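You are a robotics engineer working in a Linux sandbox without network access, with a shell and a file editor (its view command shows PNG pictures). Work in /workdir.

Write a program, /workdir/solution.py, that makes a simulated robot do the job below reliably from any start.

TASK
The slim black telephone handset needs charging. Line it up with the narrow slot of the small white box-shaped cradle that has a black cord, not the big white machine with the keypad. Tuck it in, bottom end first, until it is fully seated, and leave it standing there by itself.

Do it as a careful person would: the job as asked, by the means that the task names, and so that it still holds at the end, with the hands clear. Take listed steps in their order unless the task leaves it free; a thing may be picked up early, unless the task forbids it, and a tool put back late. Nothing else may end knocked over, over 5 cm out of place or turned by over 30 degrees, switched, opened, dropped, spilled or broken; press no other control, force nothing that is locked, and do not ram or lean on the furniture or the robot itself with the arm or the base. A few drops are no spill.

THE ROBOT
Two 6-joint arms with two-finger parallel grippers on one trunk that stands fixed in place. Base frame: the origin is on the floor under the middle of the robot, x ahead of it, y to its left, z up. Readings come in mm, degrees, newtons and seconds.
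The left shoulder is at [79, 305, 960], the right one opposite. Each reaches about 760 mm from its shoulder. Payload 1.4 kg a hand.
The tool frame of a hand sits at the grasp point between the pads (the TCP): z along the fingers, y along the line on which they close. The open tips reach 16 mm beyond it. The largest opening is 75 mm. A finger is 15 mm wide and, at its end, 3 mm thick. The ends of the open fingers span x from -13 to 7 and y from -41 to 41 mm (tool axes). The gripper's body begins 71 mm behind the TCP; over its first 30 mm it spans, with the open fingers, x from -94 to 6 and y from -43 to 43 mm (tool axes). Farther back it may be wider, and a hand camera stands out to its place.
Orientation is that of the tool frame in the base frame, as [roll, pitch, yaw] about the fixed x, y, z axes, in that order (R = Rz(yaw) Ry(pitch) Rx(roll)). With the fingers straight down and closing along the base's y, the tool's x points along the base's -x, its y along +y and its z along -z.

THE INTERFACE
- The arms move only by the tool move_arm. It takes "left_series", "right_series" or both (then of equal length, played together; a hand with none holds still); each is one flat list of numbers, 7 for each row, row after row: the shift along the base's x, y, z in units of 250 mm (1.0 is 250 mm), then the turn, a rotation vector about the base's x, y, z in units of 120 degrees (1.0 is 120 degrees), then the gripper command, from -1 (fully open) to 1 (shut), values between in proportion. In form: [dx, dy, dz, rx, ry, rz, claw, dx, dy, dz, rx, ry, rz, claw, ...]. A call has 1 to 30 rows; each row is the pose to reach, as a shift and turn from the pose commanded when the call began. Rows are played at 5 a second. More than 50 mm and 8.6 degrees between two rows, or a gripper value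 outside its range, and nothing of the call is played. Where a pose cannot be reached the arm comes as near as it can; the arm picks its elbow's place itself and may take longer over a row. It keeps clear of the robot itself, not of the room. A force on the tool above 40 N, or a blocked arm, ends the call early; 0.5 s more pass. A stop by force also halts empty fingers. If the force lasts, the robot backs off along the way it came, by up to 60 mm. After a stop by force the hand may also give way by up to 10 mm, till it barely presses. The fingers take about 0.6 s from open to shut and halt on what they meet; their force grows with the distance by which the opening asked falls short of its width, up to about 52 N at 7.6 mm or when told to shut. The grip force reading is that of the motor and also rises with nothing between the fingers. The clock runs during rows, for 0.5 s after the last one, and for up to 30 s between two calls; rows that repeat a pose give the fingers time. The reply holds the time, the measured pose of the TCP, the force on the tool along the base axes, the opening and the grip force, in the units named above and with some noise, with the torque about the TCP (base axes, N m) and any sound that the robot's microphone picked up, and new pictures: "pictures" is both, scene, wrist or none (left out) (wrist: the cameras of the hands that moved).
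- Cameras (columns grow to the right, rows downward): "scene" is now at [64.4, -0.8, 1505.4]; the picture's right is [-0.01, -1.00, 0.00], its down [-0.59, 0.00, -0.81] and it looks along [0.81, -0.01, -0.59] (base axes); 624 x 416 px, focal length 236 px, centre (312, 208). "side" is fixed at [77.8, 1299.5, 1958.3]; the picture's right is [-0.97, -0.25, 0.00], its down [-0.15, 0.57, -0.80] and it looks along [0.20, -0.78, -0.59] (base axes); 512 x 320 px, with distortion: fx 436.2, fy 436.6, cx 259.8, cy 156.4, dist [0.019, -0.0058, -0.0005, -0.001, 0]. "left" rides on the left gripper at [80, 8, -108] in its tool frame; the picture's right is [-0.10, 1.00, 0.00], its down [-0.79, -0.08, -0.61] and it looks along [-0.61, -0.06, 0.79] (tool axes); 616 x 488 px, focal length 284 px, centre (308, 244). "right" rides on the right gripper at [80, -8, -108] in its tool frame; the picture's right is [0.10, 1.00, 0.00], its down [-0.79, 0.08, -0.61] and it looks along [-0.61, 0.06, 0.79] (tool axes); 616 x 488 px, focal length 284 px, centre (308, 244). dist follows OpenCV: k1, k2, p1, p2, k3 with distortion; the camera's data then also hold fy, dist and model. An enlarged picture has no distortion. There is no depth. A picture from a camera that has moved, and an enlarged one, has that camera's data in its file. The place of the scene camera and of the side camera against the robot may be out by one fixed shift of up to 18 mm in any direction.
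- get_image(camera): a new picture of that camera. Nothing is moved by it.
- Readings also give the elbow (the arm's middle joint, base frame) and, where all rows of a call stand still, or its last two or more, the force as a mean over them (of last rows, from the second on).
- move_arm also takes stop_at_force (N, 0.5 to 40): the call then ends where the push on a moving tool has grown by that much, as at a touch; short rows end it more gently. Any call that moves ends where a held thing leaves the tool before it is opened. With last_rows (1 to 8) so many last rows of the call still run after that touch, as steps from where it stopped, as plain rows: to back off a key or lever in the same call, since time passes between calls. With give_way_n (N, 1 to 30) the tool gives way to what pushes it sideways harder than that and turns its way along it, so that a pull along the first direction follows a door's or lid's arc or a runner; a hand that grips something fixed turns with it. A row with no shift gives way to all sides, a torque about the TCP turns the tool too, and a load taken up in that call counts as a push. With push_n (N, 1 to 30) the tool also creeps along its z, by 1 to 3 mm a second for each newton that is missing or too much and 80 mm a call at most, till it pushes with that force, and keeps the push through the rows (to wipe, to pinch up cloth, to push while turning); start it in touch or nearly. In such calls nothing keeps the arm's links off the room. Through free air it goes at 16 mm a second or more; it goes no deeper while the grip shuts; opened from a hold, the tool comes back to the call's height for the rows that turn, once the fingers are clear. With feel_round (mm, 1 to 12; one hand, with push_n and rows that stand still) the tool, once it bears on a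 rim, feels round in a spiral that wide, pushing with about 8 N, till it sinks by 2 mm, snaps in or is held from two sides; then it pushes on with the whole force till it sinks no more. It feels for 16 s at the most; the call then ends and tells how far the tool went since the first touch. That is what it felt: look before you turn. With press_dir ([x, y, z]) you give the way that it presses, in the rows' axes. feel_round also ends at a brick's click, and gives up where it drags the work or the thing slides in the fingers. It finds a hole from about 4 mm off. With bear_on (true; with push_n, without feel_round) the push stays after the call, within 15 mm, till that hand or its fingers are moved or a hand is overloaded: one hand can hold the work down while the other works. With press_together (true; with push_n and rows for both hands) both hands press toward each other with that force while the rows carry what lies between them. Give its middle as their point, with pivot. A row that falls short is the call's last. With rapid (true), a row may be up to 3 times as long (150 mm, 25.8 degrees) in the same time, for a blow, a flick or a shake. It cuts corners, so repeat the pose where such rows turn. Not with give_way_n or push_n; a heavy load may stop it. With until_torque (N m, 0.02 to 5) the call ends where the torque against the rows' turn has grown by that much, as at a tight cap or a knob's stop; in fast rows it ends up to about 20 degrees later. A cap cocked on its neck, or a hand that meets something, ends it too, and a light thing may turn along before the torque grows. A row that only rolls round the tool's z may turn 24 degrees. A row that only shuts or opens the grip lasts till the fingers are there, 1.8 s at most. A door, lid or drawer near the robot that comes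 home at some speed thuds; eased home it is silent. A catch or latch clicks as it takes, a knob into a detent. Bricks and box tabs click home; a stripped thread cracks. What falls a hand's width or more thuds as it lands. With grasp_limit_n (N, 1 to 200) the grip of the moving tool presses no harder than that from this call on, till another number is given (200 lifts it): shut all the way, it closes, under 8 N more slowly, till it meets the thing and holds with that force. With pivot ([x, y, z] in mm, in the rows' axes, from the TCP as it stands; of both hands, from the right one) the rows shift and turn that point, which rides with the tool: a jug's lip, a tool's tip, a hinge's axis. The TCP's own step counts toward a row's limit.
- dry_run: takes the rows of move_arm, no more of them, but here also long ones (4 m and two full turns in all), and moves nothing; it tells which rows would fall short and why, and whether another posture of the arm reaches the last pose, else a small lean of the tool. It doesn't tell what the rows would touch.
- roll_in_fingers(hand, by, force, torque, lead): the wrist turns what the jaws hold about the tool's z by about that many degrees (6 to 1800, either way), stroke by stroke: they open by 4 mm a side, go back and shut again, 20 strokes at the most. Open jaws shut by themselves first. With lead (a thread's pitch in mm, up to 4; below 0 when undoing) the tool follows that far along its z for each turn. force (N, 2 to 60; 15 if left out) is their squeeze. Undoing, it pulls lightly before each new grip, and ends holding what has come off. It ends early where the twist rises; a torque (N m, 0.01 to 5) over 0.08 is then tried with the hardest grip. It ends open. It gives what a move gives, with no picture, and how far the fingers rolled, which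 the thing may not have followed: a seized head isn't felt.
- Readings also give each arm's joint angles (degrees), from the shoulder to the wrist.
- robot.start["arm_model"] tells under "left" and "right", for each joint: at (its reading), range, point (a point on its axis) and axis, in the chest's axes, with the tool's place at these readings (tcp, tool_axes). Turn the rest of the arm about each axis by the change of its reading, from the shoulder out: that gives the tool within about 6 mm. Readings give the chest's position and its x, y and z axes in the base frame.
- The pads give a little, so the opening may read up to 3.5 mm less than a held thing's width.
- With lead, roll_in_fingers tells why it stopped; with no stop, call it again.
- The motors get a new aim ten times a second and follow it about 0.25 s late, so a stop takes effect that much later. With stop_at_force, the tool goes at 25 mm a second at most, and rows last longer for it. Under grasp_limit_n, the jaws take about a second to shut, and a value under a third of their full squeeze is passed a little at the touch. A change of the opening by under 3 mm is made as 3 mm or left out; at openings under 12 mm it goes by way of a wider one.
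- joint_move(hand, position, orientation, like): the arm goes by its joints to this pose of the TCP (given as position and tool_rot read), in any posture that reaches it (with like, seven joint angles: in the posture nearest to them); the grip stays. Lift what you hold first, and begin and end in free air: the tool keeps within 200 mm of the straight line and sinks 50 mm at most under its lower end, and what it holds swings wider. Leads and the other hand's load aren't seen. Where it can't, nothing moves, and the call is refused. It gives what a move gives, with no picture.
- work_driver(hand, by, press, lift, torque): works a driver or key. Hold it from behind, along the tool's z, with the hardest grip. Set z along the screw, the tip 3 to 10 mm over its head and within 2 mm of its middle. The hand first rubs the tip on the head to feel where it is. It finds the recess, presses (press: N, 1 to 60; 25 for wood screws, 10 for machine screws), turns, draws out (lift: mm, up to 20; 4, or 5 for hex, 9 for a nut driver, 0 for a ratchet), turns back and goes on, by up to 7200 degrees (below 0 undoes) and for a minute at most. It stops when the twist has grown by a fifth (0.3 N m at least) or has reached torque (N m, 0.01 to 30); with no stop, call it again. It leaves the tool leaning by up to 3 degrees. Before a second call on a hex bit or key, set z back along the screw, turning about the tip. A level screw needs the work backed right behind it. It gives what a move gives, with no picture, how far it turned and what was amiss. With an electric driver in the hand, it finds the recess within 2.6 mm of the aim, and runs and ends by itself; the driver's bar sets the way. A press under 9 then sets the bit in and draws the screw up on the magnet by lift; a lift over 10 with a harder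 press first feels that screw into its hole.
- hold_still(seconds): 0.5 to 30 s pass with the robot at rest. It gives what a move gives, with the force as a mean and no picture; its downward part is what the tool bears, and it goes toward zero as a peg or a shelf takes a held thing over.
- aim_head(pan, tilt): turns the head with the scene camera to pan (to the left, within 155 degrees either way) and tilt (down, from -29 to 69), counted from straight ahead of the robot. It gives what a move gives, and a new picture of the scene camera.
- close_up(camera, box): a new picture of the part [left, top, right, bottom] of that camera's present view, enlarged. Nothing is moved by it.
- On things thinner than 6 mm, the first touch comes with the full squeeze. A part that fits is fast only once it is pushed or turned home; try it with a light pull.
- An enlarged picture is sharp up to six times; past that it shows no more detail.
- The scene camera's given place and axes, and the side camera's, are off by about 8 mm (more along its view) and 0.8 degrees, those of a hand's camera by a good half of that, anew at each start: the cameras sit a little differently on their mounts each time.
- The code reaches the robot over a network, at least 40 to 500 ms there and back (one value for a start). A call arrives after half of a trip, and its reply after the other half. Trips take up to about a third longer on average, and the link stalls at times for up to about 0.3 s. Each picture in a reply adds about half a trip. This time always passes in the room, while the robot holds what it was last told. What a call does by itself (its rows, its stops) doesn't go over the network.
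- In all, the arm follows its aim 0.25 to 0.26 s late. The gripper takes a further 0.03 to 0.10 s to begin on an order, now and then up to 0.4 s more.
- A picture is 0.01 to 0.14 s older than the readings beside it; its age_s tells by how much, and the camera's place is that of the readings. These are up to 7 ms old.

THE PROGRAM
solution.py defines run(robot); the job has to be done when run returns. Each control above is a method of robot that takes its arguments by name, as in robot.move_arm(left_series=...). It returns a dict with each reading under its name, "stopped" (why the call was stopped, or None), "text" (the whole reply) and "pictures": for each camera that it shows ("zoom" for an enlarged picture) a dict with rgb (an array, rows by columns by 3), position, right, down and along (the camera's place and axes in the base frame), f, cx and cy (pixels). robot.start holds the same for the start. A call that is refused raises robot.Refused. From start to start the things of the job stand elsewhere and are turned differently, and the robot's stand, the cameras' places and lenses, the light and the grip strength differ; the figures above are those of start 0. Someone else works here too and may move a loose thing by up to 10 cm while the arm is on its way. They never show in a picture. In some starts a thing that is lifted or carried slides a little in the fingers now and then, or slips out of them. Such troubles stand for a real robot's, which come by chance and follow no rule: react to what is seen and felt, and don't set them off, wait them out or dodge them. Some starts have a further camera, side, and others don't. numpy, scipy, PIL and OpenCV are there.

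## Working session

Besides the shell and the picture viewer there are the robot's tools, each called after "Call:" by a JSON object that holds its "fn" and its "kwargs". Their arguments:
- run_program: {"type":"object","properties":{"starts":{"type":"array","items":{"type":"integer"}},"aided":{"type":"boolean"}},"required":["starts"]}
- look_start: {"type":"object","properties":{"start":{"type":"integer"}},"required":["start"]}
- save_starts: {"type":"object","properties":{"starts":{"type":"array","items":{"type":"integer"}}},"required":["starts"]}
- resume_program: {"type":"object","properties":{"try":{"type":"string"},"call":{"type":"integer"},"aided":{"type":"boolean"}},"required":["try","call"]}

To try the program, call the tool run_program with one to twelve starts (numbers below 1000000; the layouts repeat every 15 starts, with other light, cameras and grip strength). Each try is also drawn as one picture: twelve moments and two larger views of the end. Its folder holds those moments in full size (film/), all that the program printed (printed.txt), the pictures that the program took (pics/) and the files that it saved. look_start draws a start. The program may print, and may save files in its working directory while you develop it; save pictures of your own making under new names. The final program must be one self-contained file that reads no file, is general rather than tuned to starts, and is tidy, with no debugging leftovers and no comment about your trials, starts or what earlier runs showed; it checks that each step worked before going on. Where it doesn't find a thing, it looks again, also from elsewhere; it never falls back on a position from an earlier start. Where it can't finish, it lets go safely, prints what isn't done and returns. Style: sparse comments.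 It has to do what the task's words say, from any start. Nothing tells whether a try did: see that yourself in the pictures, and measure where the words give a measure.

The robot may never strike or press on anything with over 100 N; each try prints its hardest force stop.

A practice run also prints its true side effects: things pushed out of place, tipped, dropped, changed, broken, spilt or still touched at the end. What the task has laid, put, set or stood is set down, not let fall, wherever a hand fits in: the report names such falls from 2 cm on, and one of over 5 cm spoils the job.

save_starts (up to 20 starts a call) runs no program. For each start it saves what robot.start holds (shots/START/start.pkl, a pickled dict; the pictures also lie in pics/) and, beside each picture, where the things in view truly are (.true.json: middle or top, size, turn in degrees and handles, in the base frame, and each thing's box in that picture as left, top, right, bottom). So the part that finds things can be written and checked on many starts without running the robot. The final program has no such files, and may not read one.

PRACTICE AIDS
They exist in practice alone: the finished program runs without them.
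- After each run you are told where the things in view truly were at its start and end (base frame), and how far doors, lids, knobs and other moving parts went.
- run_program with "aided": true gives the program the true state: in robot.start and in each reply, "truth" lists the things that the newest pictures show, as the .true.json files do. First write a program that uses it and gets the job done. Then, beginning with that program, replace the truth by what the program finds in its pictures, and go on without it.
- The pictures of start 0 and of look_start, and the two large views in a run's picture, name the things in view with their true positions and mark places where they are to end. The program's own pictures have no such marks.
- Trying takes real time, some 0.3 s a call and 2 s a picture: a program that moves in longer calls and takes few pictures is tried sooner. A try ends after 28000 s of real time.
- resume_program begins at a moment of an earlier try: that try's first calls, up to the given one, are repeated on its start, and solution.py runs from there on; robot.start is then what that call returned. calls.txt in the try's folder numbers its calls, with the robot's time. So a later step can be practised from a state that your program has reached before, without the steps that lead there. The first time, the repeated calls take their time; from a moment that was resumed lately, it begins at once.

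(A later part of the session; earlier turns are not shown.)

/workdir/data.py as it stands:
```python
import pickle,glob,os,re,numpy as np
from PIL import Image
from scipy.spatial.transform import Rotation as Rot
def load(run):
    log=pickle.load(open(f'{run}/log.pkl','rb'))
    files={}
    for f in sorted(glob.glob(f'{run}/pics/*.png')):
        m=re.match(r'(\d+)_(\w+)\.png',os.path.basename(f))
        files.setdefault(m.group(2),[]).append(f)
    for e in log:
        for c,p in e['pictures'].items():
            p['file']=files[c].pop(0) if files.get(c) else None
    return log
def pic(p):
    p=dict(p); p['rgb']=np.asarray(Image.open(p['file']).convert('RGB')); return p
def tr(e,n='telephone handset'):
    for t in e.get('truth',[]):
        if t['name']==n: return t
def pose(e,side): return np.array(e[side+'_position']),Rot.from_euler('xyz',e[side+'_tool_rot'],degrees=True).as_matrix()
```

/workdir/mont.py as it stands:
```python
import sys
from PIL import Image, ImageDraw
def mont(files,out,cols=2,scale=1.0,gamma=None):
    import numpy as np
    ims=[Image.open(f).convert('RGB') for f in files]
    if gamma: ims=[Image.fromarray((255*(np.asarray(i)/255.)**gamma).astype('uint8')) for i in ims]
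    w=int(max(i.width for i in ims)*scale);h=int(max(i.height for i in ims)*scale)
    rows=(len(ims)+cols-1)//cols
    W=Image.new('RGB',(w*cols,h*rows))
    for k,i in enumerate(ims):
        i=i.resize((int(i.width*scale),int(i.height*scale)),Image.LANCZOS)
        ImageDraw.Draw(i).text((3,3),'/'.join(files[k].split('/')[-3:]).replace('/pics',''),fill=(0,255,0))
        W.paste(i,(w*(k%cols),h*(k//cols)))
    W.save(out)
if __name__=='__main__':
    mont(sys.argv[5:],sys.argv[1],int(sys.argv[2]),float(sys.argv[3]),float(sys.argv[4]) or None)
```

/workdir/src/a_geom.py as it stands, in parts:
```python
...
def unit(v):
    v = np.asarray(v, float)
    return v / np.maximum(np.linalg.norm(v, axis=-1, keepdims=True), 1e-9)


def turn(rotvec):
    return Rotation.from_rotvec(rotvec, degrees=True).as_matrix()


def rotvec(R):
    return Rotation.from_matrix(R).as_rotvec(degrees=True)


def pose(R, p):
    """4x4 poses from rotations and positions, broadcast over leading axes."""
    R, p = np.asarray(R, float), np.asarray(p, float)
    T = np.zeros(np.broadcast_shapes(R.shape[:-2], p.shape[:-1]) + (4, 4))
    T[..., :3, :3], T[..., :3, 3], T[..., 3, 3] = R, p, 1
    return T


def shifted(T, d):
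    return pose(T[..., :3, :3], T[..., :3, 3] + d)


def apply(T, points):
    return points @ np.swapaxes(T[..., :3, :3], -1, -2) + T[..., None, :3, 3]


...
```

Call:
{"fn": "run_program", "kwargs": {"starts": [7,8,9,10,11,12,13,14], "aided": true}}

```text
start 7: the program ran to its end; ended at 55 s after 36 calls; force stops 0; side effects: none; picture: runs/006_start7/film.png
truly, at the start (base frame, mm): telephone handset middle [534.0, 158.0, 1005.0], turned 81.0 degrees; phone cradle slot top [550.0, -110.0, 926.0], turned 90.0 degrees; amber tumbler middle [385.0, 280.0, 965.0], turned -2.0 degrees; phone cradle middle [550.0, -110.0, 935.0], turned 0.0 degrees; tissue box middle [480.0, 500.0, 1005.0], turned -88.0 degrees; trail mix pouch middle [480.0, 310.0, 1000.0], turned -35.0 degrees; phone cradle cord middle [655.0, -184.0, 839.0]; phone cradle plug middle [650.0, -162.0, 800.0], turned 0.0 degrees; dog treat bag middle [630.0, -290.0, 615.0], turned -20.0 degrees; cork coaster middle [385.0, 780.0, 919.0], turned 9.0 degrees; recipe box lid middle [509.0, 740.0, 984.0], turned to -0.0 degrees (shut 0.0, open 105.0); recipe box middle [510.0, 740.0, 943.0], turned -90.0 degrees; candy dish cover middle [390.0, 100.0, 945.0], turned -2.0 degrees
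truly, at the end (base frame, mm): telephone handset middle [455.0, -26.0, 942.0], turned -150.0 degrees; phone cradle slot top [551.0, -111.0, 926.0], turned 90.0 degrees; phone cradle middle [551.0, -111.0, 935.0], turned 0.0 degrees; candy dish cover middle [390.0, 100.0, 945.0], turned -2.0 degrees; amber tumbler middle [385.0, 280.0, 965.0], turned -2.0 degrees; trail mix pouch middle [480.0, 310.0, 1000.0], turned -35.0 degrees; phone cradle cord middle [656.0, -184.0, 838.0]; glasses case lid middle [650.0, 270.0, 952.0], turned to -0.0 degrees (shut 0.0, open 105.0)
truly, parts that move: recipe box lid turns from 0 (shut) to 105 (open) degrees: -0 at the start, -0 to -0 on the way, -0 at the end; card index box lid turns from 0 (shut) to 105 (open) degrees: -0 at the start, -0 to -0 on the way, -0 at the end; glasses case lid turns from 0 (shut) to 105 (open) degrees: -0 at the start, -0 to -0 on the way, -0 at the end
(40, 'right', 81.0, 5, np.float64(40.85522353732916))
stations [[547.0, 120.0, 1144.0], [520.0, 56.0, 1142.0], [398.0, -38.0, 1142.0], [384.0, -80.0, 1142.0]]
lift[6,-1,-44]1 over[4,-4,-42]7 hover[5,-2,-43]4 obs[5,-2,-43]4 obs[5,-2,-43]4 aim[6,-4,-42]4 aim[6,-4,-42]4 down[6,-2,-42]3 down[6,-2,-42]3 down[6,-2,-42]3

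start 8: the program ran to its end; ended at 52 s after 36 calls; force stops 0; side effects: none; picture: runs/006_start8/film.png
truly, at the start (base frame, mm): telephone handset middle [616.0, 120.0, 1005.0], turned -13.0 degrees; phone cradle slot top [550.0, -60.0, 926.0], turned 90.0 degrees; amber tumbler middle [385.0, 330.0, 965.0], turned -2.0 degrees; tissue box middle [480.0, 550.0, 1005.0], turned -88.0 degrees; trail mix pouch middle [480.0, 360.0, 1000.0], turned -35.0 degrees; phone cradle middle [550.0, -60.0, 935.0], turned 0.0 degrees; phone cradle cord middle [655.0, -134.0, 839.0]; dog treat bag middle [630.0, -240.0, 615.0], turned -20.0 degrees; candy dish cover middle [390.0, 150.0, 945.0], turned -2.0 degrees; cork coaster middle [385.0, 830.0, 919.0], turned 9.0 degrees; recipe box lid middle [509.0, 790.0, 984.0], turned to -0.0 degrees (shut 0.0, open 105.0); recipe box middle [510.0, 790.0, 943.0], turned -90.0 degrees; glasses case lid middle [650.0, 320.0, 952.0], turned to -0.0 degrees (shut 0.0, open 105.0)
truly, at the end (base frame, mm): telephone handset middle [551.0, -59.0, 1017.0], turned -1.0 degrees; phone cradle slot top [550.0, -60.0, 926.0], turned 90.0 degrees; phone cradle middle [550.0, -60.0, 935.0], turned 0.0 degrees; candy dish cover middle [390.0, 150.0, 945.0], turned -2.0 degrees; phone cradle cord middle [655.0, -134.0, 839.0]; phone cradle plug middle [650.0, -112.0, 800.0], turned 0.0 degrees
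truly, parts that move: recipe box lid turns from 0 (shut) to 105 (open) degrees: -0 at the start, -0 to -0 on the way, -0 at the end; glasses case lid turns from 0 (shut) to 105 (open) degrees: -0 at the start, -0 to -0 on the way, -0 at the end; blind vane turns from -15 (shut) to 60 (open) degrees: 0 at the start, 0 to 0 on the way, 0 at the end; blind vane turns from -15 (shut) to 60 (open) degrees: 0 at the start, 0 to 0 on the way, 0 at the end
(55, 'left', -13.0, 20, np.float64(35.35935126818262))
stations [[520.0, -226.0, 1142.0], [478.0, -212.0, 1142.0], [441.0, -188.0, 1142.0]]
lift[-3,2,-47]4 over[0,3,-49]3 hover[0,2,-50]2 obs[0,2,-50]2 obs[0,3,-49]2 aim[-2,2,-51]4 aim[-2,-1,-51]2 down[-2,-1,-50]2 down[-2,0,-50]3 down[-1,0,-50]2

start 9: the program ran to its end; ended at 43 s after 36 calls; force stops 0; side effects: black handset is still touched; picture: runs/006_start9/film.png
truly, at the start (base frame, mm): telephone handset middle [549.0, -25.0, 1005.0], turned 1.0 degrees; phone cradle slot top [550.0, -110.0, 926.0], turned 90.0 degrees; phone cradle middle [550.0, -110.0, 935.0], turned 0.0 degrees; amber tumbler middle [385.0, 280.0, 965.0], turned -2.0 degrees; tissue box middle [480.0, 500.0, 1005.0], turned -88.0 degrees; phone cradle cord middle [655.0, -184.0, 839.0]; trail mix pouch middle [480.0, 310.0, 1000.0], turned -35.0 degrees; dog treat bag middle [630.0, -290.0, 615.0], turned -20.0 degrees; cork coaster middle [385.0, 780.0, 919.0], turned 9.0 degrees; recipe box lid middle [509.0, 740.0, 984.0], turned to -0.0 degrees (shut 0.0, open 105.0); recipe box middle [510.0, 740.0, 943.0], turned -90.0 degrees; candy dish cover middle [390.0, 100.0, 945.0], turned -2.0 degrees
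truly, at the end (base frame, mm): telephone handset middle [550.0, -107.0, 1043.0], turned 1.0 degrees; phone cradle slot top [550.0, -110.0, 926.0], turned 90.0 degrees; phone cradle middle [550.0, -110.0, 935.0], turned 0.0 degrees; candy dish cover middle [390.0, 100.0, 945.0], turned -2.0 degrees; phone cradle cord middle [655.0, -184.0, 839.0]; answering machine middle [865.0, -60.0, 957.0], turned -90.0 degrees; amber tumbler middle [385.0, 280.0, 965.0], turned -2.0 degrees; trail mix pouch middle [480.0, 310.0, 1000.0], turned -35.0 degrees; mints pouch middle [845.0, 170.0, 1019.0], turned -90.0 degrees; glasses case lid middle [650.0, 270.0, 952.0], turned to -0.0 degrees (shut 0.0, open 105.0); toy flower middle [800.0, 238.0, 1043.0], turned -60.0 degrees; odds basket middle [820.0, 200.0, 975.0], turned -90.0 degrees; glasses case middle [650.0, 270.0, 926.0], turned -80.0 degrees
truly, parts that move: recipe box lid turns from 0 (shut) to 105 (open) degrees: -0 at the start, -0 to -0 on the way, -0 at the end; card index box lid turns from 0 (shut) to 105 (open) degrees: -0 at the start, -0 to -0 on the way, -0 at the end; glasses case lid turns from 0 (shut) to 105 (open) degrees: -0 at the start, -0 to -0 on the way, -0 at the end
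(65, 'right', 1.0, 30, np.float64(43.439447409473985))
stations [[547.0, 120.0, 1144.0], [520.0, 56.0, 1142.0], [398.0, -38.0, 1142.0], [384.0, -80.0, 1142.0]]
lift[-2,-7,-45]4 over[-3,-5,-46]4 hover[-2,-4,-46]2 obs[-2,-4,-46]2 obs[-2,-4,-46]2 aim[-2,-4,-46]2 aim[-2,-4,-46]2 down[-2,-4,-46]2 down[-2,-4,-46]2 down[-2,-4,-46]2

start 10: the program ran to its end; ended at 62 s after 36 calls; force stops 0; side effects: none; picture: runs/006_start10/film.png
truly, at the start (base frame, mm): telephone handset middle [621.0, 70.0, 1005.0], turned 52.0 degrees; phone cradle slot top [600.0, -210.0, 926.0], turned 90.0 degrees; amber tumbler middle [435.0, 180.0, 965.0], turned -2.0 degrees; tissue box middle [530.0, 400.0, 1005.0], turned -88.0 degrees; trail mix pouch middle [530.0, 210.0, 1000.0], turned -35.0 degrees; phone cradle middle [600.0, -210.0, 935.0], turned 0.0 degrees; candy dish cover middle [440.0, 0.0, 945.0], turned -2.0 degrees; phone cradle cord middle [705.0, -284.0, 839.0]; end cupboard left door middle [409.0, 340.0, 493.0], turned to 0.0 degrees (shut 0.0, open 100.0); glasses case middle [700.0, 170.0, 926.0], turned -80.0 degrees; glasses case lid middle [700.0, 170.0, 952.0], turned to -0.0 degrees (shut 0.0, open 105.0); recipe box middle [560.0, 640.0, 943.0], turned -90.0 degrees; recipe box lid middle [559.0, 640.0, 984.0], turned to -0.0 degrees (shut 0.0, open 105.0)
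truly, at the end (base frame, mm): telephone handset middle [600.0, -207.0, 1017.0], turned 0.0 degrees; phone cradle slot top [600.0, -210.0, 926.0], turned 90.0 degrees; phone cradle middle [600.0, -210.0, 935.0], turned 0.0 degrees; candy dish cover middle [440.0, 0.0, 945.0], turned -2.0 degrees; phone cradle cord middle [705.0, -284.0, 839.0]; answering machine middle [915.0, -160.0, 957.0], turned -90.0 degrees; amber tumbler middle [435.0, 180.0, 965.0], turned -2.0 degrees; trail mix pouch middle [530.0, 210.0, 1000.0], turned -35.0 degrees; glasses case lid middle [700.0, 170.0, 952.0], turned to -0.0 degrees (shut 0.0, open 105.0); mints pouch middle [895.0, 70.0, 1019.0], turned -90.0 degrees; glasses case middle [700.0, 170.0, 926.0], turned -80.0 degrees; odds basket middle [870.0, 100.0, 975.0], turned -90.0 degrees; toy flower middle [850.0, 138.0, 1043.0], turned -60.0 degrees
truly, parts that move: end cupboard left door turns from 0 (shut) to 100 (open) degrees: 0 at the start, 0 to 0 on the way, 0 at the end; glasses case lid turns from 0 (shut) to 105 (open) degrees: -0 at the start, -0 to -0 on the way, -0 at the end; recipe box lid turns from 0 (shut) to 105 (open) degrees: -0 at the start, -0 to -0 on the way, -0 at the end
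(45, 'right', 52.0, 10, np.float64(43.71847680812902))
stations [[495.0, -28.0, 1144.0], [402.0, -93.0, 1144.0], [379.0, -148.0, 1144.0]]
lift[-5,0,-45]5 over[0,3,-43]2 hover[2,4,-42]3 obs[2,4,-42]3 obs[2,4,-42]3 aim[2,3,-43]3 aim[2,5,-43]4 down[2,4,-43]4 down[2,4,-42]4 down[3,3,-42]4

start 11: the program ran to its end; ended at 57 s after 36 calls; force stops 0; side effects: none; picture: runs/006_start11/film.png
truly, at the start (base frame, mm): telephone handset middle [593.0, 154.0, 1005.0], turned 135.0 degrees; phone cradle slot top [550.0, -110.0, 926.0], turned 90.0 degrees; phone cradle middle [550.0, -110.0, 935.0], turned 0.0 degrees; amber tumbler middle [385.0, 280.0, 965.0], turned -2.0 degrees; tissue box middle [480.0, 500.0, 1005.0], turned -88.0 degrees; phone cradle cord middle [655.0, -184.0, 839.0]; trail mix pouch middle [480.0, 310.0, 1000.0], turned -35.0 degrees; phone cradle plug middle [650.0, -162.0, 800.0], turned 0.0 degrees; dog treat bag middle [630.0, -290.0, 615.0], turned -20.0 degrees; cork coaster middle [385.0, 780.0, 919.0], turned 9.0 degrees; recipe box lid middle [509.0, 740.0, 984.0], turned to -0.0 degrees (shut 0.0, open 105.0); recipe box middle [510.0, 740.0, 943.0], turned -90.0 degrees; candy dish cover middle [390.0, 100.0, 945.0], turned -2.0 degrees
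truly, at the end (base frame, mm): telephone handset middle [554.0, -109.0, 1017.0], turned 180.0 degrees; phone cradle slot top [550.0, -110.0, 926.0], turned 90.0 degrees; phone cradle middle [550.0, -110.0, 935.0], turned 0.0 degrees; candy dish cover middle [390.0, 100.0, 945.0], turned -2.0 degrees; phone cradle cord middle [655.0, -184.0, 839.0]; phone cradle plug middle [650.0, -162.0, 800.0], turned 0.0 degrees
truly, parts that move: recipe box lid turns from 0 (shut) to 105 (open) degrees: -0 at the start, -0 to -0 on the way, -0 at the end; glasses case lid turns from 0 (shut) to 105 (open) degrees: -0 at the start, -0 to -0 on the way, -0 at the end; blind vane turns from -15 (shut) to 60 (open) degrees: 0 at the start, 0 to 0 on the way, 0 at the end; blind vane turns from -15 (shut) to 60 (open) degrees: 0 at the start, 0 to 0 on the way, 0 at the end
(45, 'left', -45.0, 10, np.float64(38.21567642966065))
stations [[520.0, -276.0, 1142.0], [478.0, -262.0, 1142.0], [441.0, -238.0, 1142.0]]
lift[-3,1,-46]4 over[-6,2,-44]5 hover[-9,-2,-45]3 obs[-10,-2,-46]3 obs[-10,-2,-46]3 aim[-8,-3,-45]1 aim[-8,-3,-46]1 down[-7,-3,-45]1 down[-7,-2,-45]1 down[-7,-3,-45]2

start 12: the program ran to its end; ended at 63 s after 36 calls; force stops 0; side effects: none; picture: runs/006_start12/film.png
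truly, at the start (base frame, mm): telephone handset middle [437.0, -73.0, 1005.0], turned 78.0 degrees; phone cradle slot top [550.0, -110.0, 926.0], turned 90.0 degrees; phone cradle middle [550.0, -110.0, 935.0], turned 0.0 degrees; amber tumbler middle [385.0, 280.0, 965.0], turned -2.0 degrees; tissue box middle [480.0, 500.0, 1005.0], turned -88.0 degrees; phone cradle cord middle [655.0, -184.0, 839.0]; trail mix pouch middle [480.0, 310.0, 1000.0], turned -35.0 degrees; dog treat bag middle [630.0, -290.0, 615.0], turned -20.0 degrees; cork coaster middle [385.0, 780.0, 919.0], turned 9.0 degrees; recipe box lid middle [509.0, 740.0, 984.0], turned to -0.0 degrees (shut 0.0, open 105.0); recipe box middle [510.0, 740.0, 943.0], turned -90.0 degrees; candy dish cover middle [390.0, 100.0, 945.0], turned -2.0 degrees
truly, at the end (base frame, mm): telephone handset middle [554.0, -106.0, 1017.0], turned 0.0 degrees; phone cradle slot top [550.0, -110.0, 926.0], turned 90.0 degrees; phone cradle middle [550.0, -110.0, 935.0], turned 0.0 degrees; candy dish cover middle [390.0, 100.0, 945.0], turned -2.0 degrees; phone cradle cord middle [655.0, -184.0, 839.0]; answering machine middle [865.0, -60.0, 957.0], turned -90.0 degrees; amber tumbler middle [385.0, 280.0, 965.0], turned -2.0 degrees; trail mix pouch middle [480.0, 310.0, 1000.0], turned -35.0 degrees; glasses case lid middle [650.0, 270.0, 952.0], turned to -0.0 degrees (shut 0.0, open 105.0); glasses case middle [650.0, 270.0, 926.0], turned -80.0 degrees; mints pouch middle [845.0, 170.0, 1019.0], turned -90.0 degrees; odds basket middle [820.0, 200.0, 975.0], turned -90.0 degrees; toy flower middle [800.0, 238.0, 1043.0], turned -60.0 degrees
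truly, parts that move: recipe box lid turns from 0 (shut) to 105 (open) degrees: -0 at the start, -0 to -0 on the way, -0 at the end; card index box lid turns from 0 (shut) to 105 (open) degrees: -0 at the start, -0 to -0 on the way, -0 at the end; glasses case lid turns from 0 (shut) to 105 (open) degrees: -0 at the start, -0 to -0 on the way, -0 at the end
(np.float64(64.30332418223279), 'right', 78.0, 30, np.float64(34.30332418223279))
stations [[547.0, 120.0, 1144.0], [520.0, 56.0, 1142.0], [398.0, -38.0, 1142.0], [384.0, -80.0, 1142.0]]
lift[-3,0,-47]2 over[1,-1,-48]1 hover[1,0,-47]1 obs[2,0,-47]1 obs[2,-1,-48]1 aim[1,0,-48]1 aim[0,2,-48]1 down[1,2,-48]1 down[2,1,-48]1 down[2,2,-48]3

start 13: the program ran to its end; ended at 57 s after 36 calls; force stops 0; side effects: none; picture: runs/006_start13/film.png
truly, at the start (base frame, mm): telephone handset middle [582.0, 76.0, 1005.0], turned -137.0 degrees; phone cradle slot top [550.0, -160.0, 926.0], turned 90.0 degrees; phone cradle middle [550.0, -160.0, 935.0], turned 0.0 degrees; tissue box middle [480.0, 450.0, 1005.0], turned -88.0 degrees; phone cradle cord middle [655.0, -234.0, 839.0]; phone cradle plug middle [650.0, -212.0, 800.0], turned 0.0 degrees; amber tumbler middle [385.0, 230.0, 965.0], turned -2.0 degrees; cork coaster middle [385.0, 730.0, 919.0], turned 9.0 degrees; trail mix pouch middle [480.0, 260.0, 1000.0], turned -35.0 degrees; recipe box lid middle [509.0, 690.0, 984.0], turned to -0.0 degrees (shut 0.0, open 105.0); candy dish cover middle [390.0, 50.0, 945.0], turned -2.0 degrees; dog treat bag middle [630.0, -340.0, 615.0], turned -20.0 degrees; recipe box middle [510.0, 690.0, 943.0], turned -90.0 degrees
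truly, at the end (base frame, mm): telephone handset middle [454.0, -159.0, 962.0], turned 0.0 degrees; phone cradle slot top [551.0, -160.0, 926.0], turned 90.0 degrees; phone cradle middle [551.0, -160.0, 935.0], turned 0.0 degrees; candy dish cover middle [390.0, 50.0, 945.0], turned -2.0 degrees; phone cradle cord middle [656.0, -234.0, 839.0]; amber tumbler middle [385.0, 230.0, 965.0], turned -2.0 degrees; trail mix pouch middle [480.0, 260.0, 1000.0], turned -35.0 degrees; answering machine middle [865.0, -110.0, 957.0], turned -90.0 degrees; glasses case lid middle [650.0, 220.0, 952.0], turned to -0.0 degrees (shut 0.0, open 105.0)
truly, parts that move: recipe box lid turns from 0 (shut) to 105 (open) degrees: -0 at the start, -0 to -0 on the way, -0 at the end; card index box lid turns from 0 (shut) to 105 (open) degrees: -0 at the start, -0 to -0 on the way, -0 at the end; glasses case lid turns from 0 (shut) to 105 (open) degrees: -0 at the start, -0 to -0 on the way, -0 at the end
(55, 'right', 43.0, 20, np.float64(41.419573552843076))
stations [[547.0, 70.0, 1144.0], [390.0, 4.0, 1144.0], [352.0, -43.0, 1144.0], [329.0, -98.0, 1144.0]]
lift[-4,-1,-48]4 over[-9,0,-48]4 hover[-8,2,-48]2 obs[-7,1,-48]2 obs[-8,1,-48]2 aim[-7,2,-48]2 aim[-8,1,-50]2 down[-6,2,-50]3 down[-5,2,-49]4 down[-4,3,-49]4

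start 14: the program ran to its end; ended at 61 s after 36 calls; force stops 0; side effects: none; picture: runs/006_start14/film.png
truly, at the start (base frame, mm): telephone handset middle [589.0, 85.0, 1005.0], turned 33.0 degrees; phone cradle slot top [550.0, -160.0, 926.0], turned 90.0 degrees; phone cradle middle [550.0, -160.0, 935.0], turned 0.0 degrees; tissue box middle [480.0, 450.0, 1005.0], turned -88.0 degrees; phone cradle cord middle [655.0, -234.0, 839.0]; amber tumbler middle [385.0, 230.0, 965.0], turned -2.0 degrees; phone cradle plug middle [650.0, -212.0, 800.0], turned 0.0 degrees; trail mix pouch middle [480.0, 260.0, 1000.0], turned -35.0 degrees; cork coaster middle [385.0, 730.0, 919.0], turned 9.0 degrees; candy dish cover middle [390.0, 50.0, 945.0], turned -2.0 degrees; dog treat bag middle [630.0, -340.0, 615.0], turned -20.0 degrees; recipe box lid middle [509.0, 690.0, 984.0], turned to -0.0 degrees (shut 0.0, open 105.0); recipe box middle [510.0, 690.0, 943.0], turned -90.0 degrees
truly, at the end (base frame, mm): telephone handset middle [552.0, -160.0, 1017.0], turned 0.0 degrees; phone cradle slot top [550.0, -160.0, 926.0], turned 90.0 degrees; phone cradle middle [550.0, -160.0, 935.0], turned 0.0 degrees; candy dish cover middle [390.0, 50.0, 945.0], turned -2.0 degrees; phone cradle cord middle [655.0, -234.0, 839.0]; amber tumbler middle [385.0, 230.0, 965.0], turned -2.0 degrees; trail mix pouch middle [480.0, 260.0, 1000.0], turned -35.0 degrees; answering machine middle [865.0, -110.0, 957.0], turned -90.0 degrees; glasses case lid middle [650.0, 220.0, 952.0], turned to -0.0 degrees (shut 0.0, open 105.0); glasses case middle [650.0, 220.0, 926.0], turned -80.0 degrees
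truly, parts that move: recipe box lid turns from 0 (shut) to 105 (open) degrees: -0 at the start, -0 to -0 on the way, -0 at the end; card index box lid turns from 0 (shut) to 105 (open) degrees: -0 at the start, -0 to -0 on the way, -0 at the end; glasses case lid turns from 0 (shut) to 105 (open) degrees: -0 at the start, -0 to -0 on the way, -0 at the end
(np.float64(53.255581631279924), 'right', 33.0, 20, np.float64(33.255581631279924))
stations [[547.0, 70.0, 1144.0], [390.0, 4.0, 1144.0], [352.0, -43.0, 1144.0], [329.0, -98.0, 1144.0]]
lift[-7,4,-46]5 over[-6,0,-45]3 hover[-6,0,-45]2 obs[-6,0,-45]2 obs[-6,0,-45]2 aim[-6,-2,-45]2 aim[-6,-2,-45]2 down[-4,-1,-45]2 down[-6,-2,-44]2 down[-6,-1,-44]2
```

```bash
cd /workdir; python3 -c "
from data import *
for s in (7,9,13):
    L=load(f'runs/006_start{s}'); print('start',s)
    for i,e in list(enumerate(L))[19:]:
        H=tr(e)
        if e['call']=='move_arm':
            side='left' if 'left_series' in e['kw'] else 'right'
            print(i,side,e['clock'],e[side+'_position'],e['right_grip_width'],H and (H['centre'],H['tilt']),e['stopped'], e['text'][e['text'].find('head pan'):][30:].replace('\n','|')[:200], e['text'][:e['text'].find('clock')])
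"
```

```text
start 7
19 right 35.0 [551.2, -110.7, 1110.7] 27.5 ([556.0, -113.0, 1068.0], 4) None  
21 left 39.3 [547.2, 121.4, 1149.9] 27.5 ([556.0, -113.0, 1068.0], 4) None  
23 left 41.6 [429.4, -28.1, 1141.4] 27.5 ([556.0, -113.0, 1068.0], 4) None  
25 right 42.7 [549.5, -111.2, 1106.3] 27.5 ([555.0, -115.0, 1064.0], 4) None  
26 right 43.5 [549.5, -111.2, 1106.2] 27.5 ([555.0, -115.0, 1064.0], 4) None  
27 right 45.4 [548.7, -112.7, 1096.5] 27.5 ([555.0, -115.0, 1054.0], 3) None  
28 right 47.2 [546.7, -114.5, 1087.1] 27.5 ([553.0, -116.0, 1045.0], 3) None  
29 right 49.0 [547.5, -113.6, 1086.7] 27.5 ([554.0, -116.0, 1045.0], 3) None  
32 right 52.0 [547.5, -113.7, 1085.9] 74.8 ([548.0, -101.0, 1043.0], 13) None  
33 right 53.2 [481.5, -112.1, 1078.6] 74.8 ([522.0, -94.0, 1041.0], 21) None  
34 right 54.9 [433.2, -128.6, 1163.0] 74.8 ([464.0, -76.0, 957.0], 103) None  
start 9
19 right 27.6 [555.4, -118.9, 1111.4] 27.6 ([553.0, -123.0, 1065.0], 2) None  
21 left 31.7 [545.5, 123.5, 1150.1] 27.6 ([553.0, -123.0, 1065.0], 2) None  
23 left 34.1 [411.0, -49.1, 1144.6] 27.6 ([553.0, -123.0, 1065.0], 2) None  
25 right 35.0 [555.3, -119.1, 1111.4] 27.6 ([553.0, -123.0, 1065.0], 2) None  
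26 right 35.8 [555.3, -119.1, 1111.4] 27.6 ([553.0, -123.0, 1065.0], 2) None  
27 right 36.5 [555.3, -119.1, 1111.4] 27.6 ([553.0, -123.0, 1065.0], 2) None  
28 right 37.4 [555.3, -119.1, 1111.4] 27.6 ([553.0, -123.0, 1065.0], 2) None  
29 right 38.1 [555.3, -119.2, 1111.4] 27.6 ([553.0, -123.0, 1065.0], 2) None  
32 right 41.1 [556.5, -118.4, 1118.1] 74.9 ([551.0, -106.0, 1043.0], 7) None  
33 right 41.9 [545.2, -120.0, 1122.9] 74.9 ([550.0, -108.0, 1044.0], 5) None  
34 right 42.7 [543.7, -119.4, 1122.2] 74.9 ([550.0, -107.0, 1043.0], 5) None  
start 13
19 right 32.6 [544.5, -165.2, 1111.8] 27.6 ([537.0, -163.0, 1064.0], 2) None  
21 left 37.7 [548.3, 71.3, 1147.7] 27.6 ([537.0, -164.0, 1064.0], 2) None  
23 left 41.5 [327.0, -99.5, 1138.7] 27.6 ([536.0, -164.0, 1064.0], 2) None  
25 right 43.2 [555.1, -163.2, 1109.1] 27.6 ([548.0, -161.0, 1061.0], 2) None  
26 right 44.5 [557.7, -161.8, 1099.1] 27.6 ([550.0, -161.0, 1049.0], 2) None  
27 right 46.4 [561.0, -161.0, 1094.5] 27.6 ([555.0, -159.0, 1045.0], 3) None  
28 right 48.4 [564.6, -159.0, 1093.3] 27.6 ([560.0, -157.0, 1044.0], 4) None  
29 right 50.3 [565.5, -159.7, 1092.8] 27.6 ([561.0, -157.0, 1044.0], 4) None  
32 right 53.4 [563.3, -160.3, 1074.4] 75.0 ([541.0, -160.0, 1038.0], 15) None  
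33 right 54.8 [497.0, -161.3, 1081.6] 75.0 ([456.0, -158.0, 966.0], 106) None  
34 right 56.0 [485.4, -163.1, 1099.7] 75.0 ([454.0, -159.0, 962.0], 109) None  
```

View /workdir/runs/006_start13/film.png

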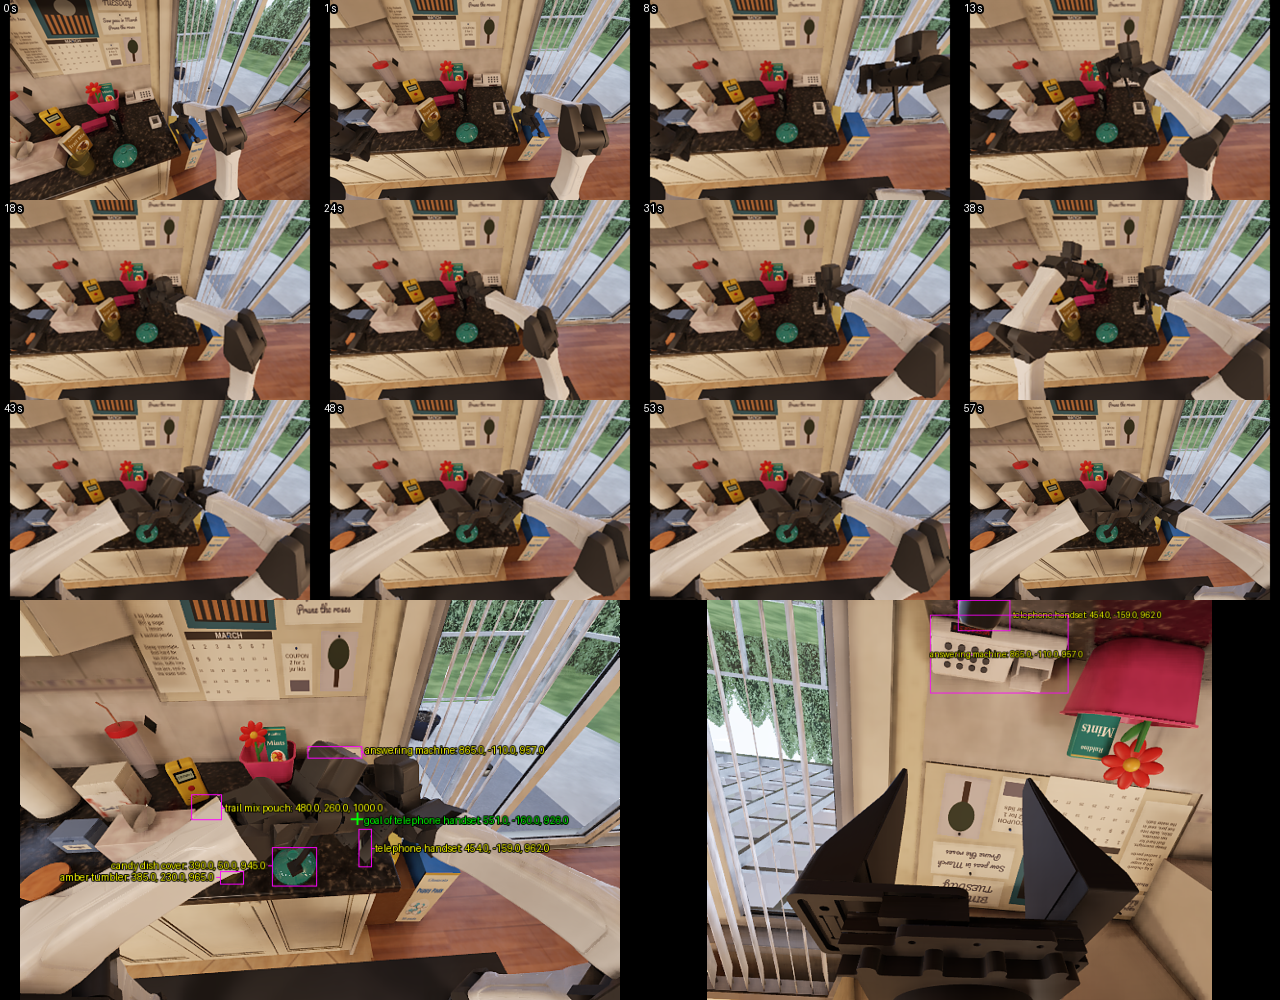

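```bash
cd /workdir; python3 -c "
from data import *
from mont import mont
F=[]
L=load('runs/006_start10'); F+=[L[21]['pictures']['left']['file'],L[22]['pictures']['zoom']['file']]
L=load('runs/006_start14'); F+=[L[22]['pictures']['zoom']['file']]
L=load('runs/006_start11'); F+=[L[21]['pictures']['right']['file'],L[22]['pictures']['zoom']['file'],L[24]['pictures']['zoom']['file']]
mont(F,'/tmp/m.png',3,0.9,0.8)
"
```

```text
(no output)
```

View /tmp/m.png

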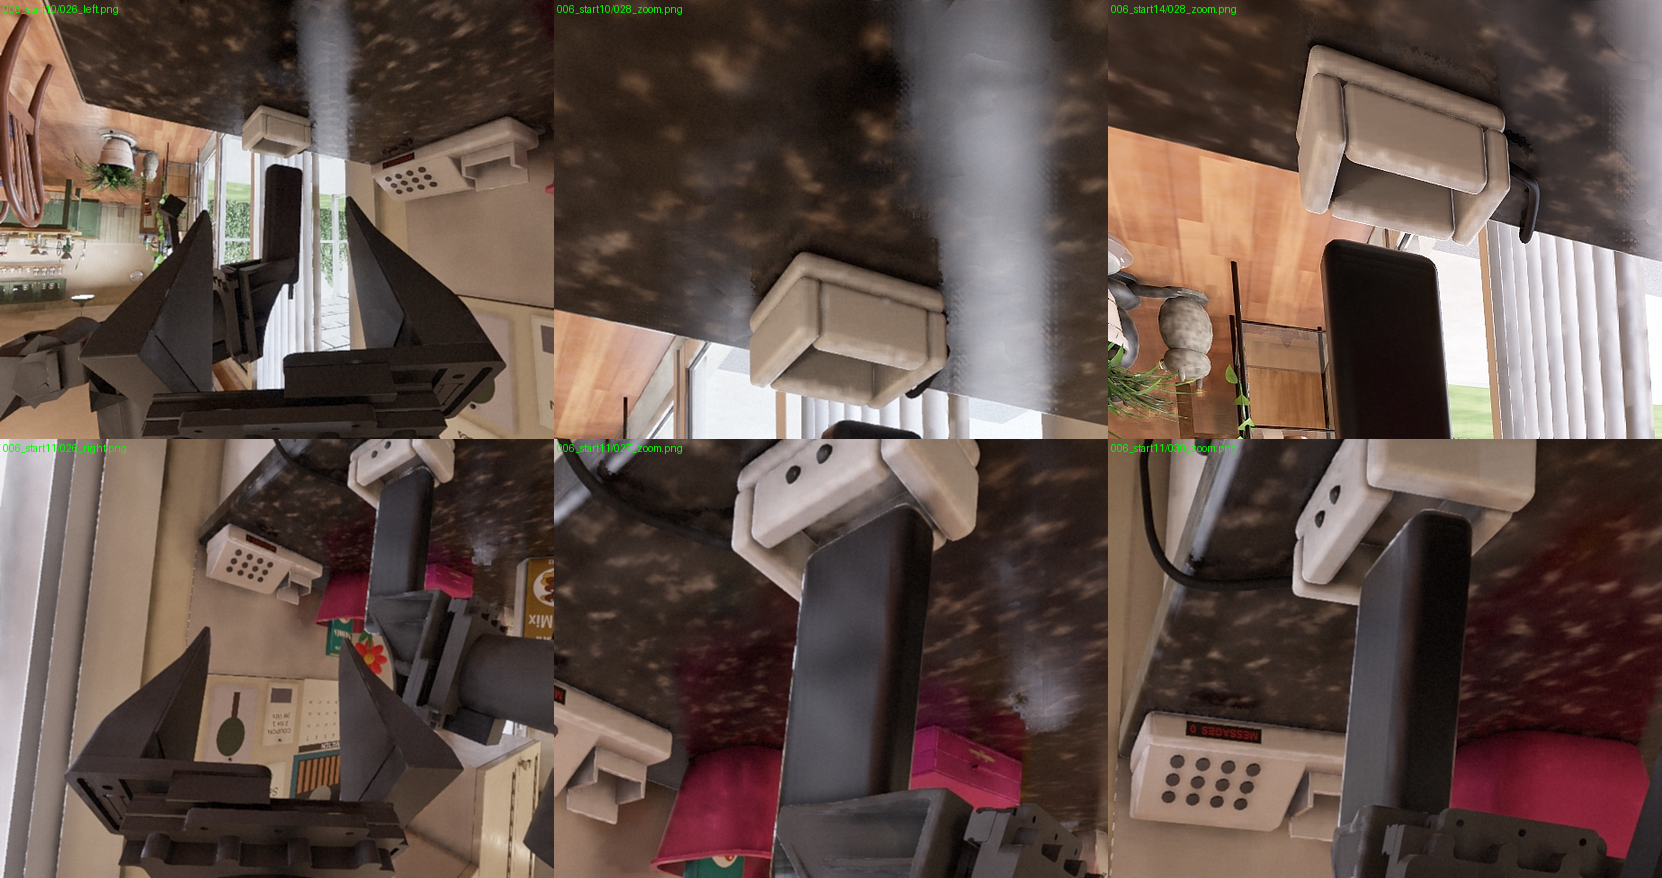

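```bash
cd /workdir; cat > src/c_vision.py <<'E'
class View:
    """A picture with its camera, and its edges at any scale."""

    def __init__(self, picture):
        axes = np.array([picture[k] for k in ("right", "down", "along")], float).T
        self.T = pose(turn(rotvec(axes)), picture["position"])
        self.f, self.centre = picture["f"], np.array([picture["cx"], picture["cy"]])
        self.rgb = np.asarray(picture["rgb"], np.float32)
        self.size = np.array(self.rgb.shape[1::-1])
        self.fields = {}

    @property
    def eye(self):
        return self.T[:3, 3]

    def project(self, points):
        d = (points - self.eye) @ self.T[:3, :3]
        return self.centre + self.f * d[..., :2] / np.maximum(d[..., 2:], 1.0)

    def scale(self, point):
        return self.f / max((point - self.eye) @ self.T[:3, 2], 50.0)

    def inside(self, uv, border=2):
        return ((uv > border) & (uv < self.size - border)).all(-1)

    def sample(self, image, uv):
        flat = np.asarray(uv, np.float32).reshape(-1, 2) - 0.5
        grid = np.pad(flat, ((0, -len(flat) % 512), (0, 0))).reshape(-1, 512, 2)
        values = cv2.remap(image, grid, None, cv2.INTER_LINEAR)
        return values.reshape((-1,) + image.shape[2:])[:len(flat)].reshape(uv.shape[:-1] + image.shape[2:])

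    def tone(self, blur):
        return np.log(cv2.GaussianBlur(self.rgb, (0, 0), blur) + 10)

    def edges(self, blur):
        """Brightness gradient, normalised so that faint and strong edges count alike."""
        blur = round(max(blur, 0.8), 1)
        if blur not in self.fields:
            tone = self.tone(0.7) @ np.float32([0.5, 0.3, 0.2])
            tone = cv2.GaussianBlur(tone, (0, 0), blur)
            g = np.dstack(np.gradient(tone)[::-1]) * blur
            level = cv2.GaussianBlur(np.linalg.norm(g, axis=2), (0, 0), 2 * blur)
            self.fields[blur] = g / (level + FAINT)[..., None]
        return self.fields[blur]


class Shape:
    """A thing made of rounded boxes, each given as centre, size and radius."""

    def __init__(self, boxes, dark):
        self.boxes = [(np.array(c, float), np.array(s) / 2 - r, r) for c, s, r in boxes]
        self.dark = dark

    def outline(self, T, eye, spacing):
        """Points and outward normals of the silhouette for each of the poses T."""
        local_eye = ((eye - T[:, :3, 3])[:, None] @ T[:, :3, :3])[:, 0]
        points, normals = [], []
        for (centre, half, radius), k, side in itertools.product(self.boxes, range(3), (1, -1)):
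            count = int(round(2 * half[k] / spacing + 0.3))
            if not count:
                continue
            across = [(k + 1) % 3, (k + 2) % 3]
            corner = 0
            for _ in range(3):
                v = (local_eye - centre)[:, across] - corner
                length = np.maximum(np.linalg.norm(v, axis=1, keepdims=True), radius + 1)
                n = unit(radius * v + side * np.sqrt(length ** 2 - radius ** 2) * v[:, ::-1] * [-1, 1])
                corner = np.sign(n) * half[across]
            p, normal = np.zeros((2, len(T), count, 3))
            p[..., across], normal[..., across] = (corner + radius * n)[:, None], n[:, None]
            p[..., k] = ((np.arange(count) + 0.5) / count * 2 - 1) * half[k]
            points.append(p + centre)
            normals.append(normal)
        return apply(T, np.concatenate(points, 1)), np.concatenate(normals, 1) @ T[:, :3, :3].transpose(0, 2, 1)

    def hides(self, T, eye, points, margin=0.0):
        """Which of the points lie behind this thing."""
        R = T[:3, :3]
        origin, rays = (eye - T[:3, 3]) @ R, (points - eye) @ R + 1e-9
        hidden = np.zeros(points.shape[:-1], bool)
        for centre, half, radius in self.boxes:
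            reach = half + radius + margin
            a, b = (centre - reach - origin) / rays, (centre + reach - origin) / rays
            near, far = np.minimum(a, b).max(-1), np.maximum(a, b).min(-1)
            hidden |= (near < far) & (near < 1) & (far > 0)
        return hidden


def edge_match(view, shape, T, blur, spacing):
    """How well an edge of the picture lies under each outline point; blur and spacing in mm."""
    points, normals = shape.outline(T, view.eye, spacing)
    n = unit(normals @ view.T[:3, :2])
    g = view.sample(view.edges(blur * view.scale(T[:, :3, 3].mean(0))), view.project(points))
    across = (g * n).sum(-1)
    along = g[..., 0] * n[..., 1] - g[..., 1] * n[..., 0]
    across = across if shape.dark else np.abs(across)
    return np.maximum(across - np.abs(along), -0.2)


def seen(view, shape, T, blockers, spacing):
    points = shape.outline(T[None], view.eye, spacing)[0][0]
    visible = view.inside(view.project(points))
    for other, place, margin in blockers:
        visible &= ~other.hides(place, view.eye, points, margin)
    return visible


def fit(views, shape, T0, pivot, spread, blurs, blockers=(), first=None, rounds=5, count=250):
    """The pose near T0 whose outline lies best on the edges of all views.

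    It may shift (mm) and turn about the pivot (degrees) by about the six values of spread.
    """
    spread, rng = np.array(spread, float), np.random.default_rng(0)

    def poses(x):
        R = turn(x[:, 3:] * spread[3:])
        return pose(R, pivot - R @ pivot + x[:, :3] * spread[:3]) @ T0

    best, cloud = np.zeros(6), rng.normal(size=(first or count, 6))
    for blur in blurs:
        spacing = float(np.clip(3 * blur, 2.5, 7))
        masks = [seen(v, shape, poses(best[None])[0], blockers, spacing) for v in views]
        for _ in range(rounds):
            cloud[0] = best
            T = poses(cloud)
            score = sum(edge_match(v, shape, T, blur, spacing) @ m for v, m in zip(views, masks)) * spacing
            elite = cloud[np.argsort(PRIOR * (cloud ** 2).sum(1) - score)[:count // 10]]
            best = elite[0]
            cloud = best + rng.normal(size=(count, len(elite))) @ (elite - best) * (1.15 / np.sqrt(len(elite)))
    return poses(elite[:8].mean(0)[None])[0]


def support(view, shape, T, blockers=(), blur=0.6):
    """Mean edge match over the visible outline, and the length of that outline in mm."""
    mask = seen(view, shape, T, blockers, 2.5)
    match = edge_match(view, shape, T[None], blur, 2.5)[0][mask]
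    return (float(match.mean()) if mask.any() else 0.0), 2.5 * mask.sum()


FAINT, PRIOR = 0.02, 2.0
HANDSET = Shape([((0, 0, 80), (50, 28, 160), 6), ((16, 0, 168), (8, 8, 24), 4)], dark=True)
CRADLE = Shape([((0, 0, 20), (80, 68, 40), 4)], dark=False)

E
cat > vis.py <<'E'
from data import *
import cv2
def draw(view,items,gamma=0.7):
    im=(255*(view.rgb/255.)**gamma).astype('uint8').copy()
    for shape,T,col in items:
        P,_=shape.outline(T[None],view.eye,3)
        for u,v in view.project(P[0]):
            cv2.circle(im,(int((u-.5)*16),int((v-.5)*16)),14,col,-1,cv2.LINE_AA,4)
    return im
def sheet(ims,out='/tmp/m.png',cols=3,scale=1):
    h=max(i.shape[0] for i in ims);w=max(i.shape[1] for i in ims)
    W=np.zeros((h*((len(ims)+cols-1)//cols),w*cols,3),'uint8')
    for k,i in enumerate(ims): W[h*(k//cols):h*(k//cols)+i.shape[0],w*(k%cols):w*(k%cols)+i.shape[1]]=i
    Image.fromarray(cv2.resize(W,None,fx=scale,fy=scale,interpolation=cv2.INTER_AREA)).save(out)
def tposeH(t):
    T=np.eye(4);T[:3,:3]=Rot.from_euler('z',t['yaw'],degrees=True).as_matrix();T[:3,3]=np.array(t['centre'])-[0,0,90];return T
def tposeC(t):
    T=np.eye(4);T[:3,:3]=Rot.from_euler('z',t['yaw'],degrees=True).as_matrix();T[:3,3]=np.array(t['centre'])-[0,0,20];return T
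E
cat src/a_geom.py src/b_kin.py src/c_vision.py > lib.py
cat > t1.py <<'E'
from vis import *
import lib,time
from lib import *
ims=[]
for run in sorted(glob.glob('runs/00[46]_start*')):
    L=load(run)
    C=tposeC(tr(L[4],'phone cradle'));H=tposeH(tr(L[5]))
    v=View(pic(L[4]['pictures']['zoom'])); t=time.time()
    Cf=fit([v],CRADLE,C,C[:3,3],[15,15,15,1,1,3],(3,1.5,.8,.5),first=3000)
    t=time.time()-t
    d=Cf[:3,3]-C[:3,3]
    v2=View(pic(L[5]['pictures']['zoom']))
    H=shifted(H,d)
    Hf=fit([v2],HANDSET,H,H[:3,3],[6,6,4,1,1,5],(1.5,.8,.5),first=1000)
    print(run[-7:],d.round(1),rotvec(Cf[:3,:3]@C[:3,:3].T).round(1),np.round(support(v,CRADLE,Cf),2),'|',(Hf[:3,3]-H[:3,3]).round(1),rotvec(Hf[:3,:3]@H[:3,:3].T).round(1),np.round(support(v2,HANDSET,Hf),2),round(t,2))
    ims+=[draw(v,[(CRADLE,Cf,(0,255,0))])[60:360,160:460],draw(v2,[(HANDSET,Hf,(0,255,0))])[20:400,160:460]]
sheet(ims[0:12:2]+ims[1:12:2],cols=6)
E
python3 t1.py
```

```text
_start0 [-7.2  0.6 -3. ] [0.1 0.3 0.1] [  1.62 330.  ] | [-3.5  0.6 -4.5] [ -0.3   1.2 -11. ] [  0.73 450.  ] 0.49
_start1 [ 9.4 10.  -8. ] [-0.2 -0.1 -0.4] [  1.55 330.  ] | [ 2.4 -2.5 -1.8] [ 0.1 -1.2 -0.7] [3.7e-01 4.5e+02] 0.36
_start2 [-15.7 -10.6  -3.7] [-0.1  0.5 -0.5] [  1.61 330.  ] | [-4.3 -4.1  0.9] [-0.4  0.4 -0.3] [  0.48 450.  ] 0.36
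_start3 [-4.9  9.4 -4.7] [0.2 0.3 0.4] [  1.55 330.  ] | [-0.7  3.4 -2.8] [ 0.5  0.5 11.5] [  0.47 450.  ] 0.4
_start5 [ -3.9 -10.5 -10.9] [ 0.3  0.  -0.5] [  1.6 330. ] | [-3.4 -5.  -0.9] [ -2.3   1.  -10.8] [  0.53 450.  ] 0.35
_start6 [-7.7 10.5 -9.3] [0.2 0.4 0.5] [  1.62 330.  ] | [ 0.7  0.1 -8. ] [-0.2  0.8 -6.7] [  0.91 450.  ] 0.35
start10 [ 6.4  1.3 -9. ] [ 0.   0.4 -0.6] [  1.58 330.  ] | [ 0.1 -0.6 -3.7] [ -0.4   0.3 -10.4] [  0.76 450.  ] 0.38
start11 [  3.2  -6.6 -11. ] [ 0.2  0.3 -0.9] [  1.67 330.  ] | [ 4.6  0.1 -4.2] [ 0.3  0.7 15.2] [  0.88 450.  ] 0.74
start12 [ 1.8 -6.3  0.8] [ 0.9  0.5 -0.3] [  1.01 330.  ] | [ 10.2  -1.6 -18.4] [ 0.5  1.1 -2.8] [  0.94 450.  ] 0.3
start13 [ 6.5 -0.2 -7.4] [-0.4  0.7 -0. ] [  1.63 330.  ] | [-7.7  0.4 -1.5] [-0.8  1.3 -2.6] [  0.51 450.  ] 0.36
start14 [ -5.9   4.1 -23.7] [ 0.2  1.  -0.5] [  1.64 330.  ] | [-0.7  0.4 -5.3] [ 0.   1.8 -6. ] [  0.66 450.  ] 0.76
_start7 [ 0.3  0.1 -7. ] [0.3 0.7 0.1] [  1.65 330.  ] | [ 16.8   6.1 -18.6] [ 0.   0.8 -2.9] [  0.99 450.  ] 0.35
_start8 [  9.2  -7.3 -25.8] [ 0.6  0.6 -0.3] [  1.62 330.  ] | [-6.  -3.3  2.6] [ 0.3  1.2 -1.9] [  0.46 450.  ] 0.41
_start9 [ -2.7  -5.4 -20.5] [-0.4  1.1 -0.1] [  1.55 330.  ] | [ 10.1  -0.3 -12. ] [-0.5  0.6 -3.8] [  0.74 450.  ] 0.56
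```

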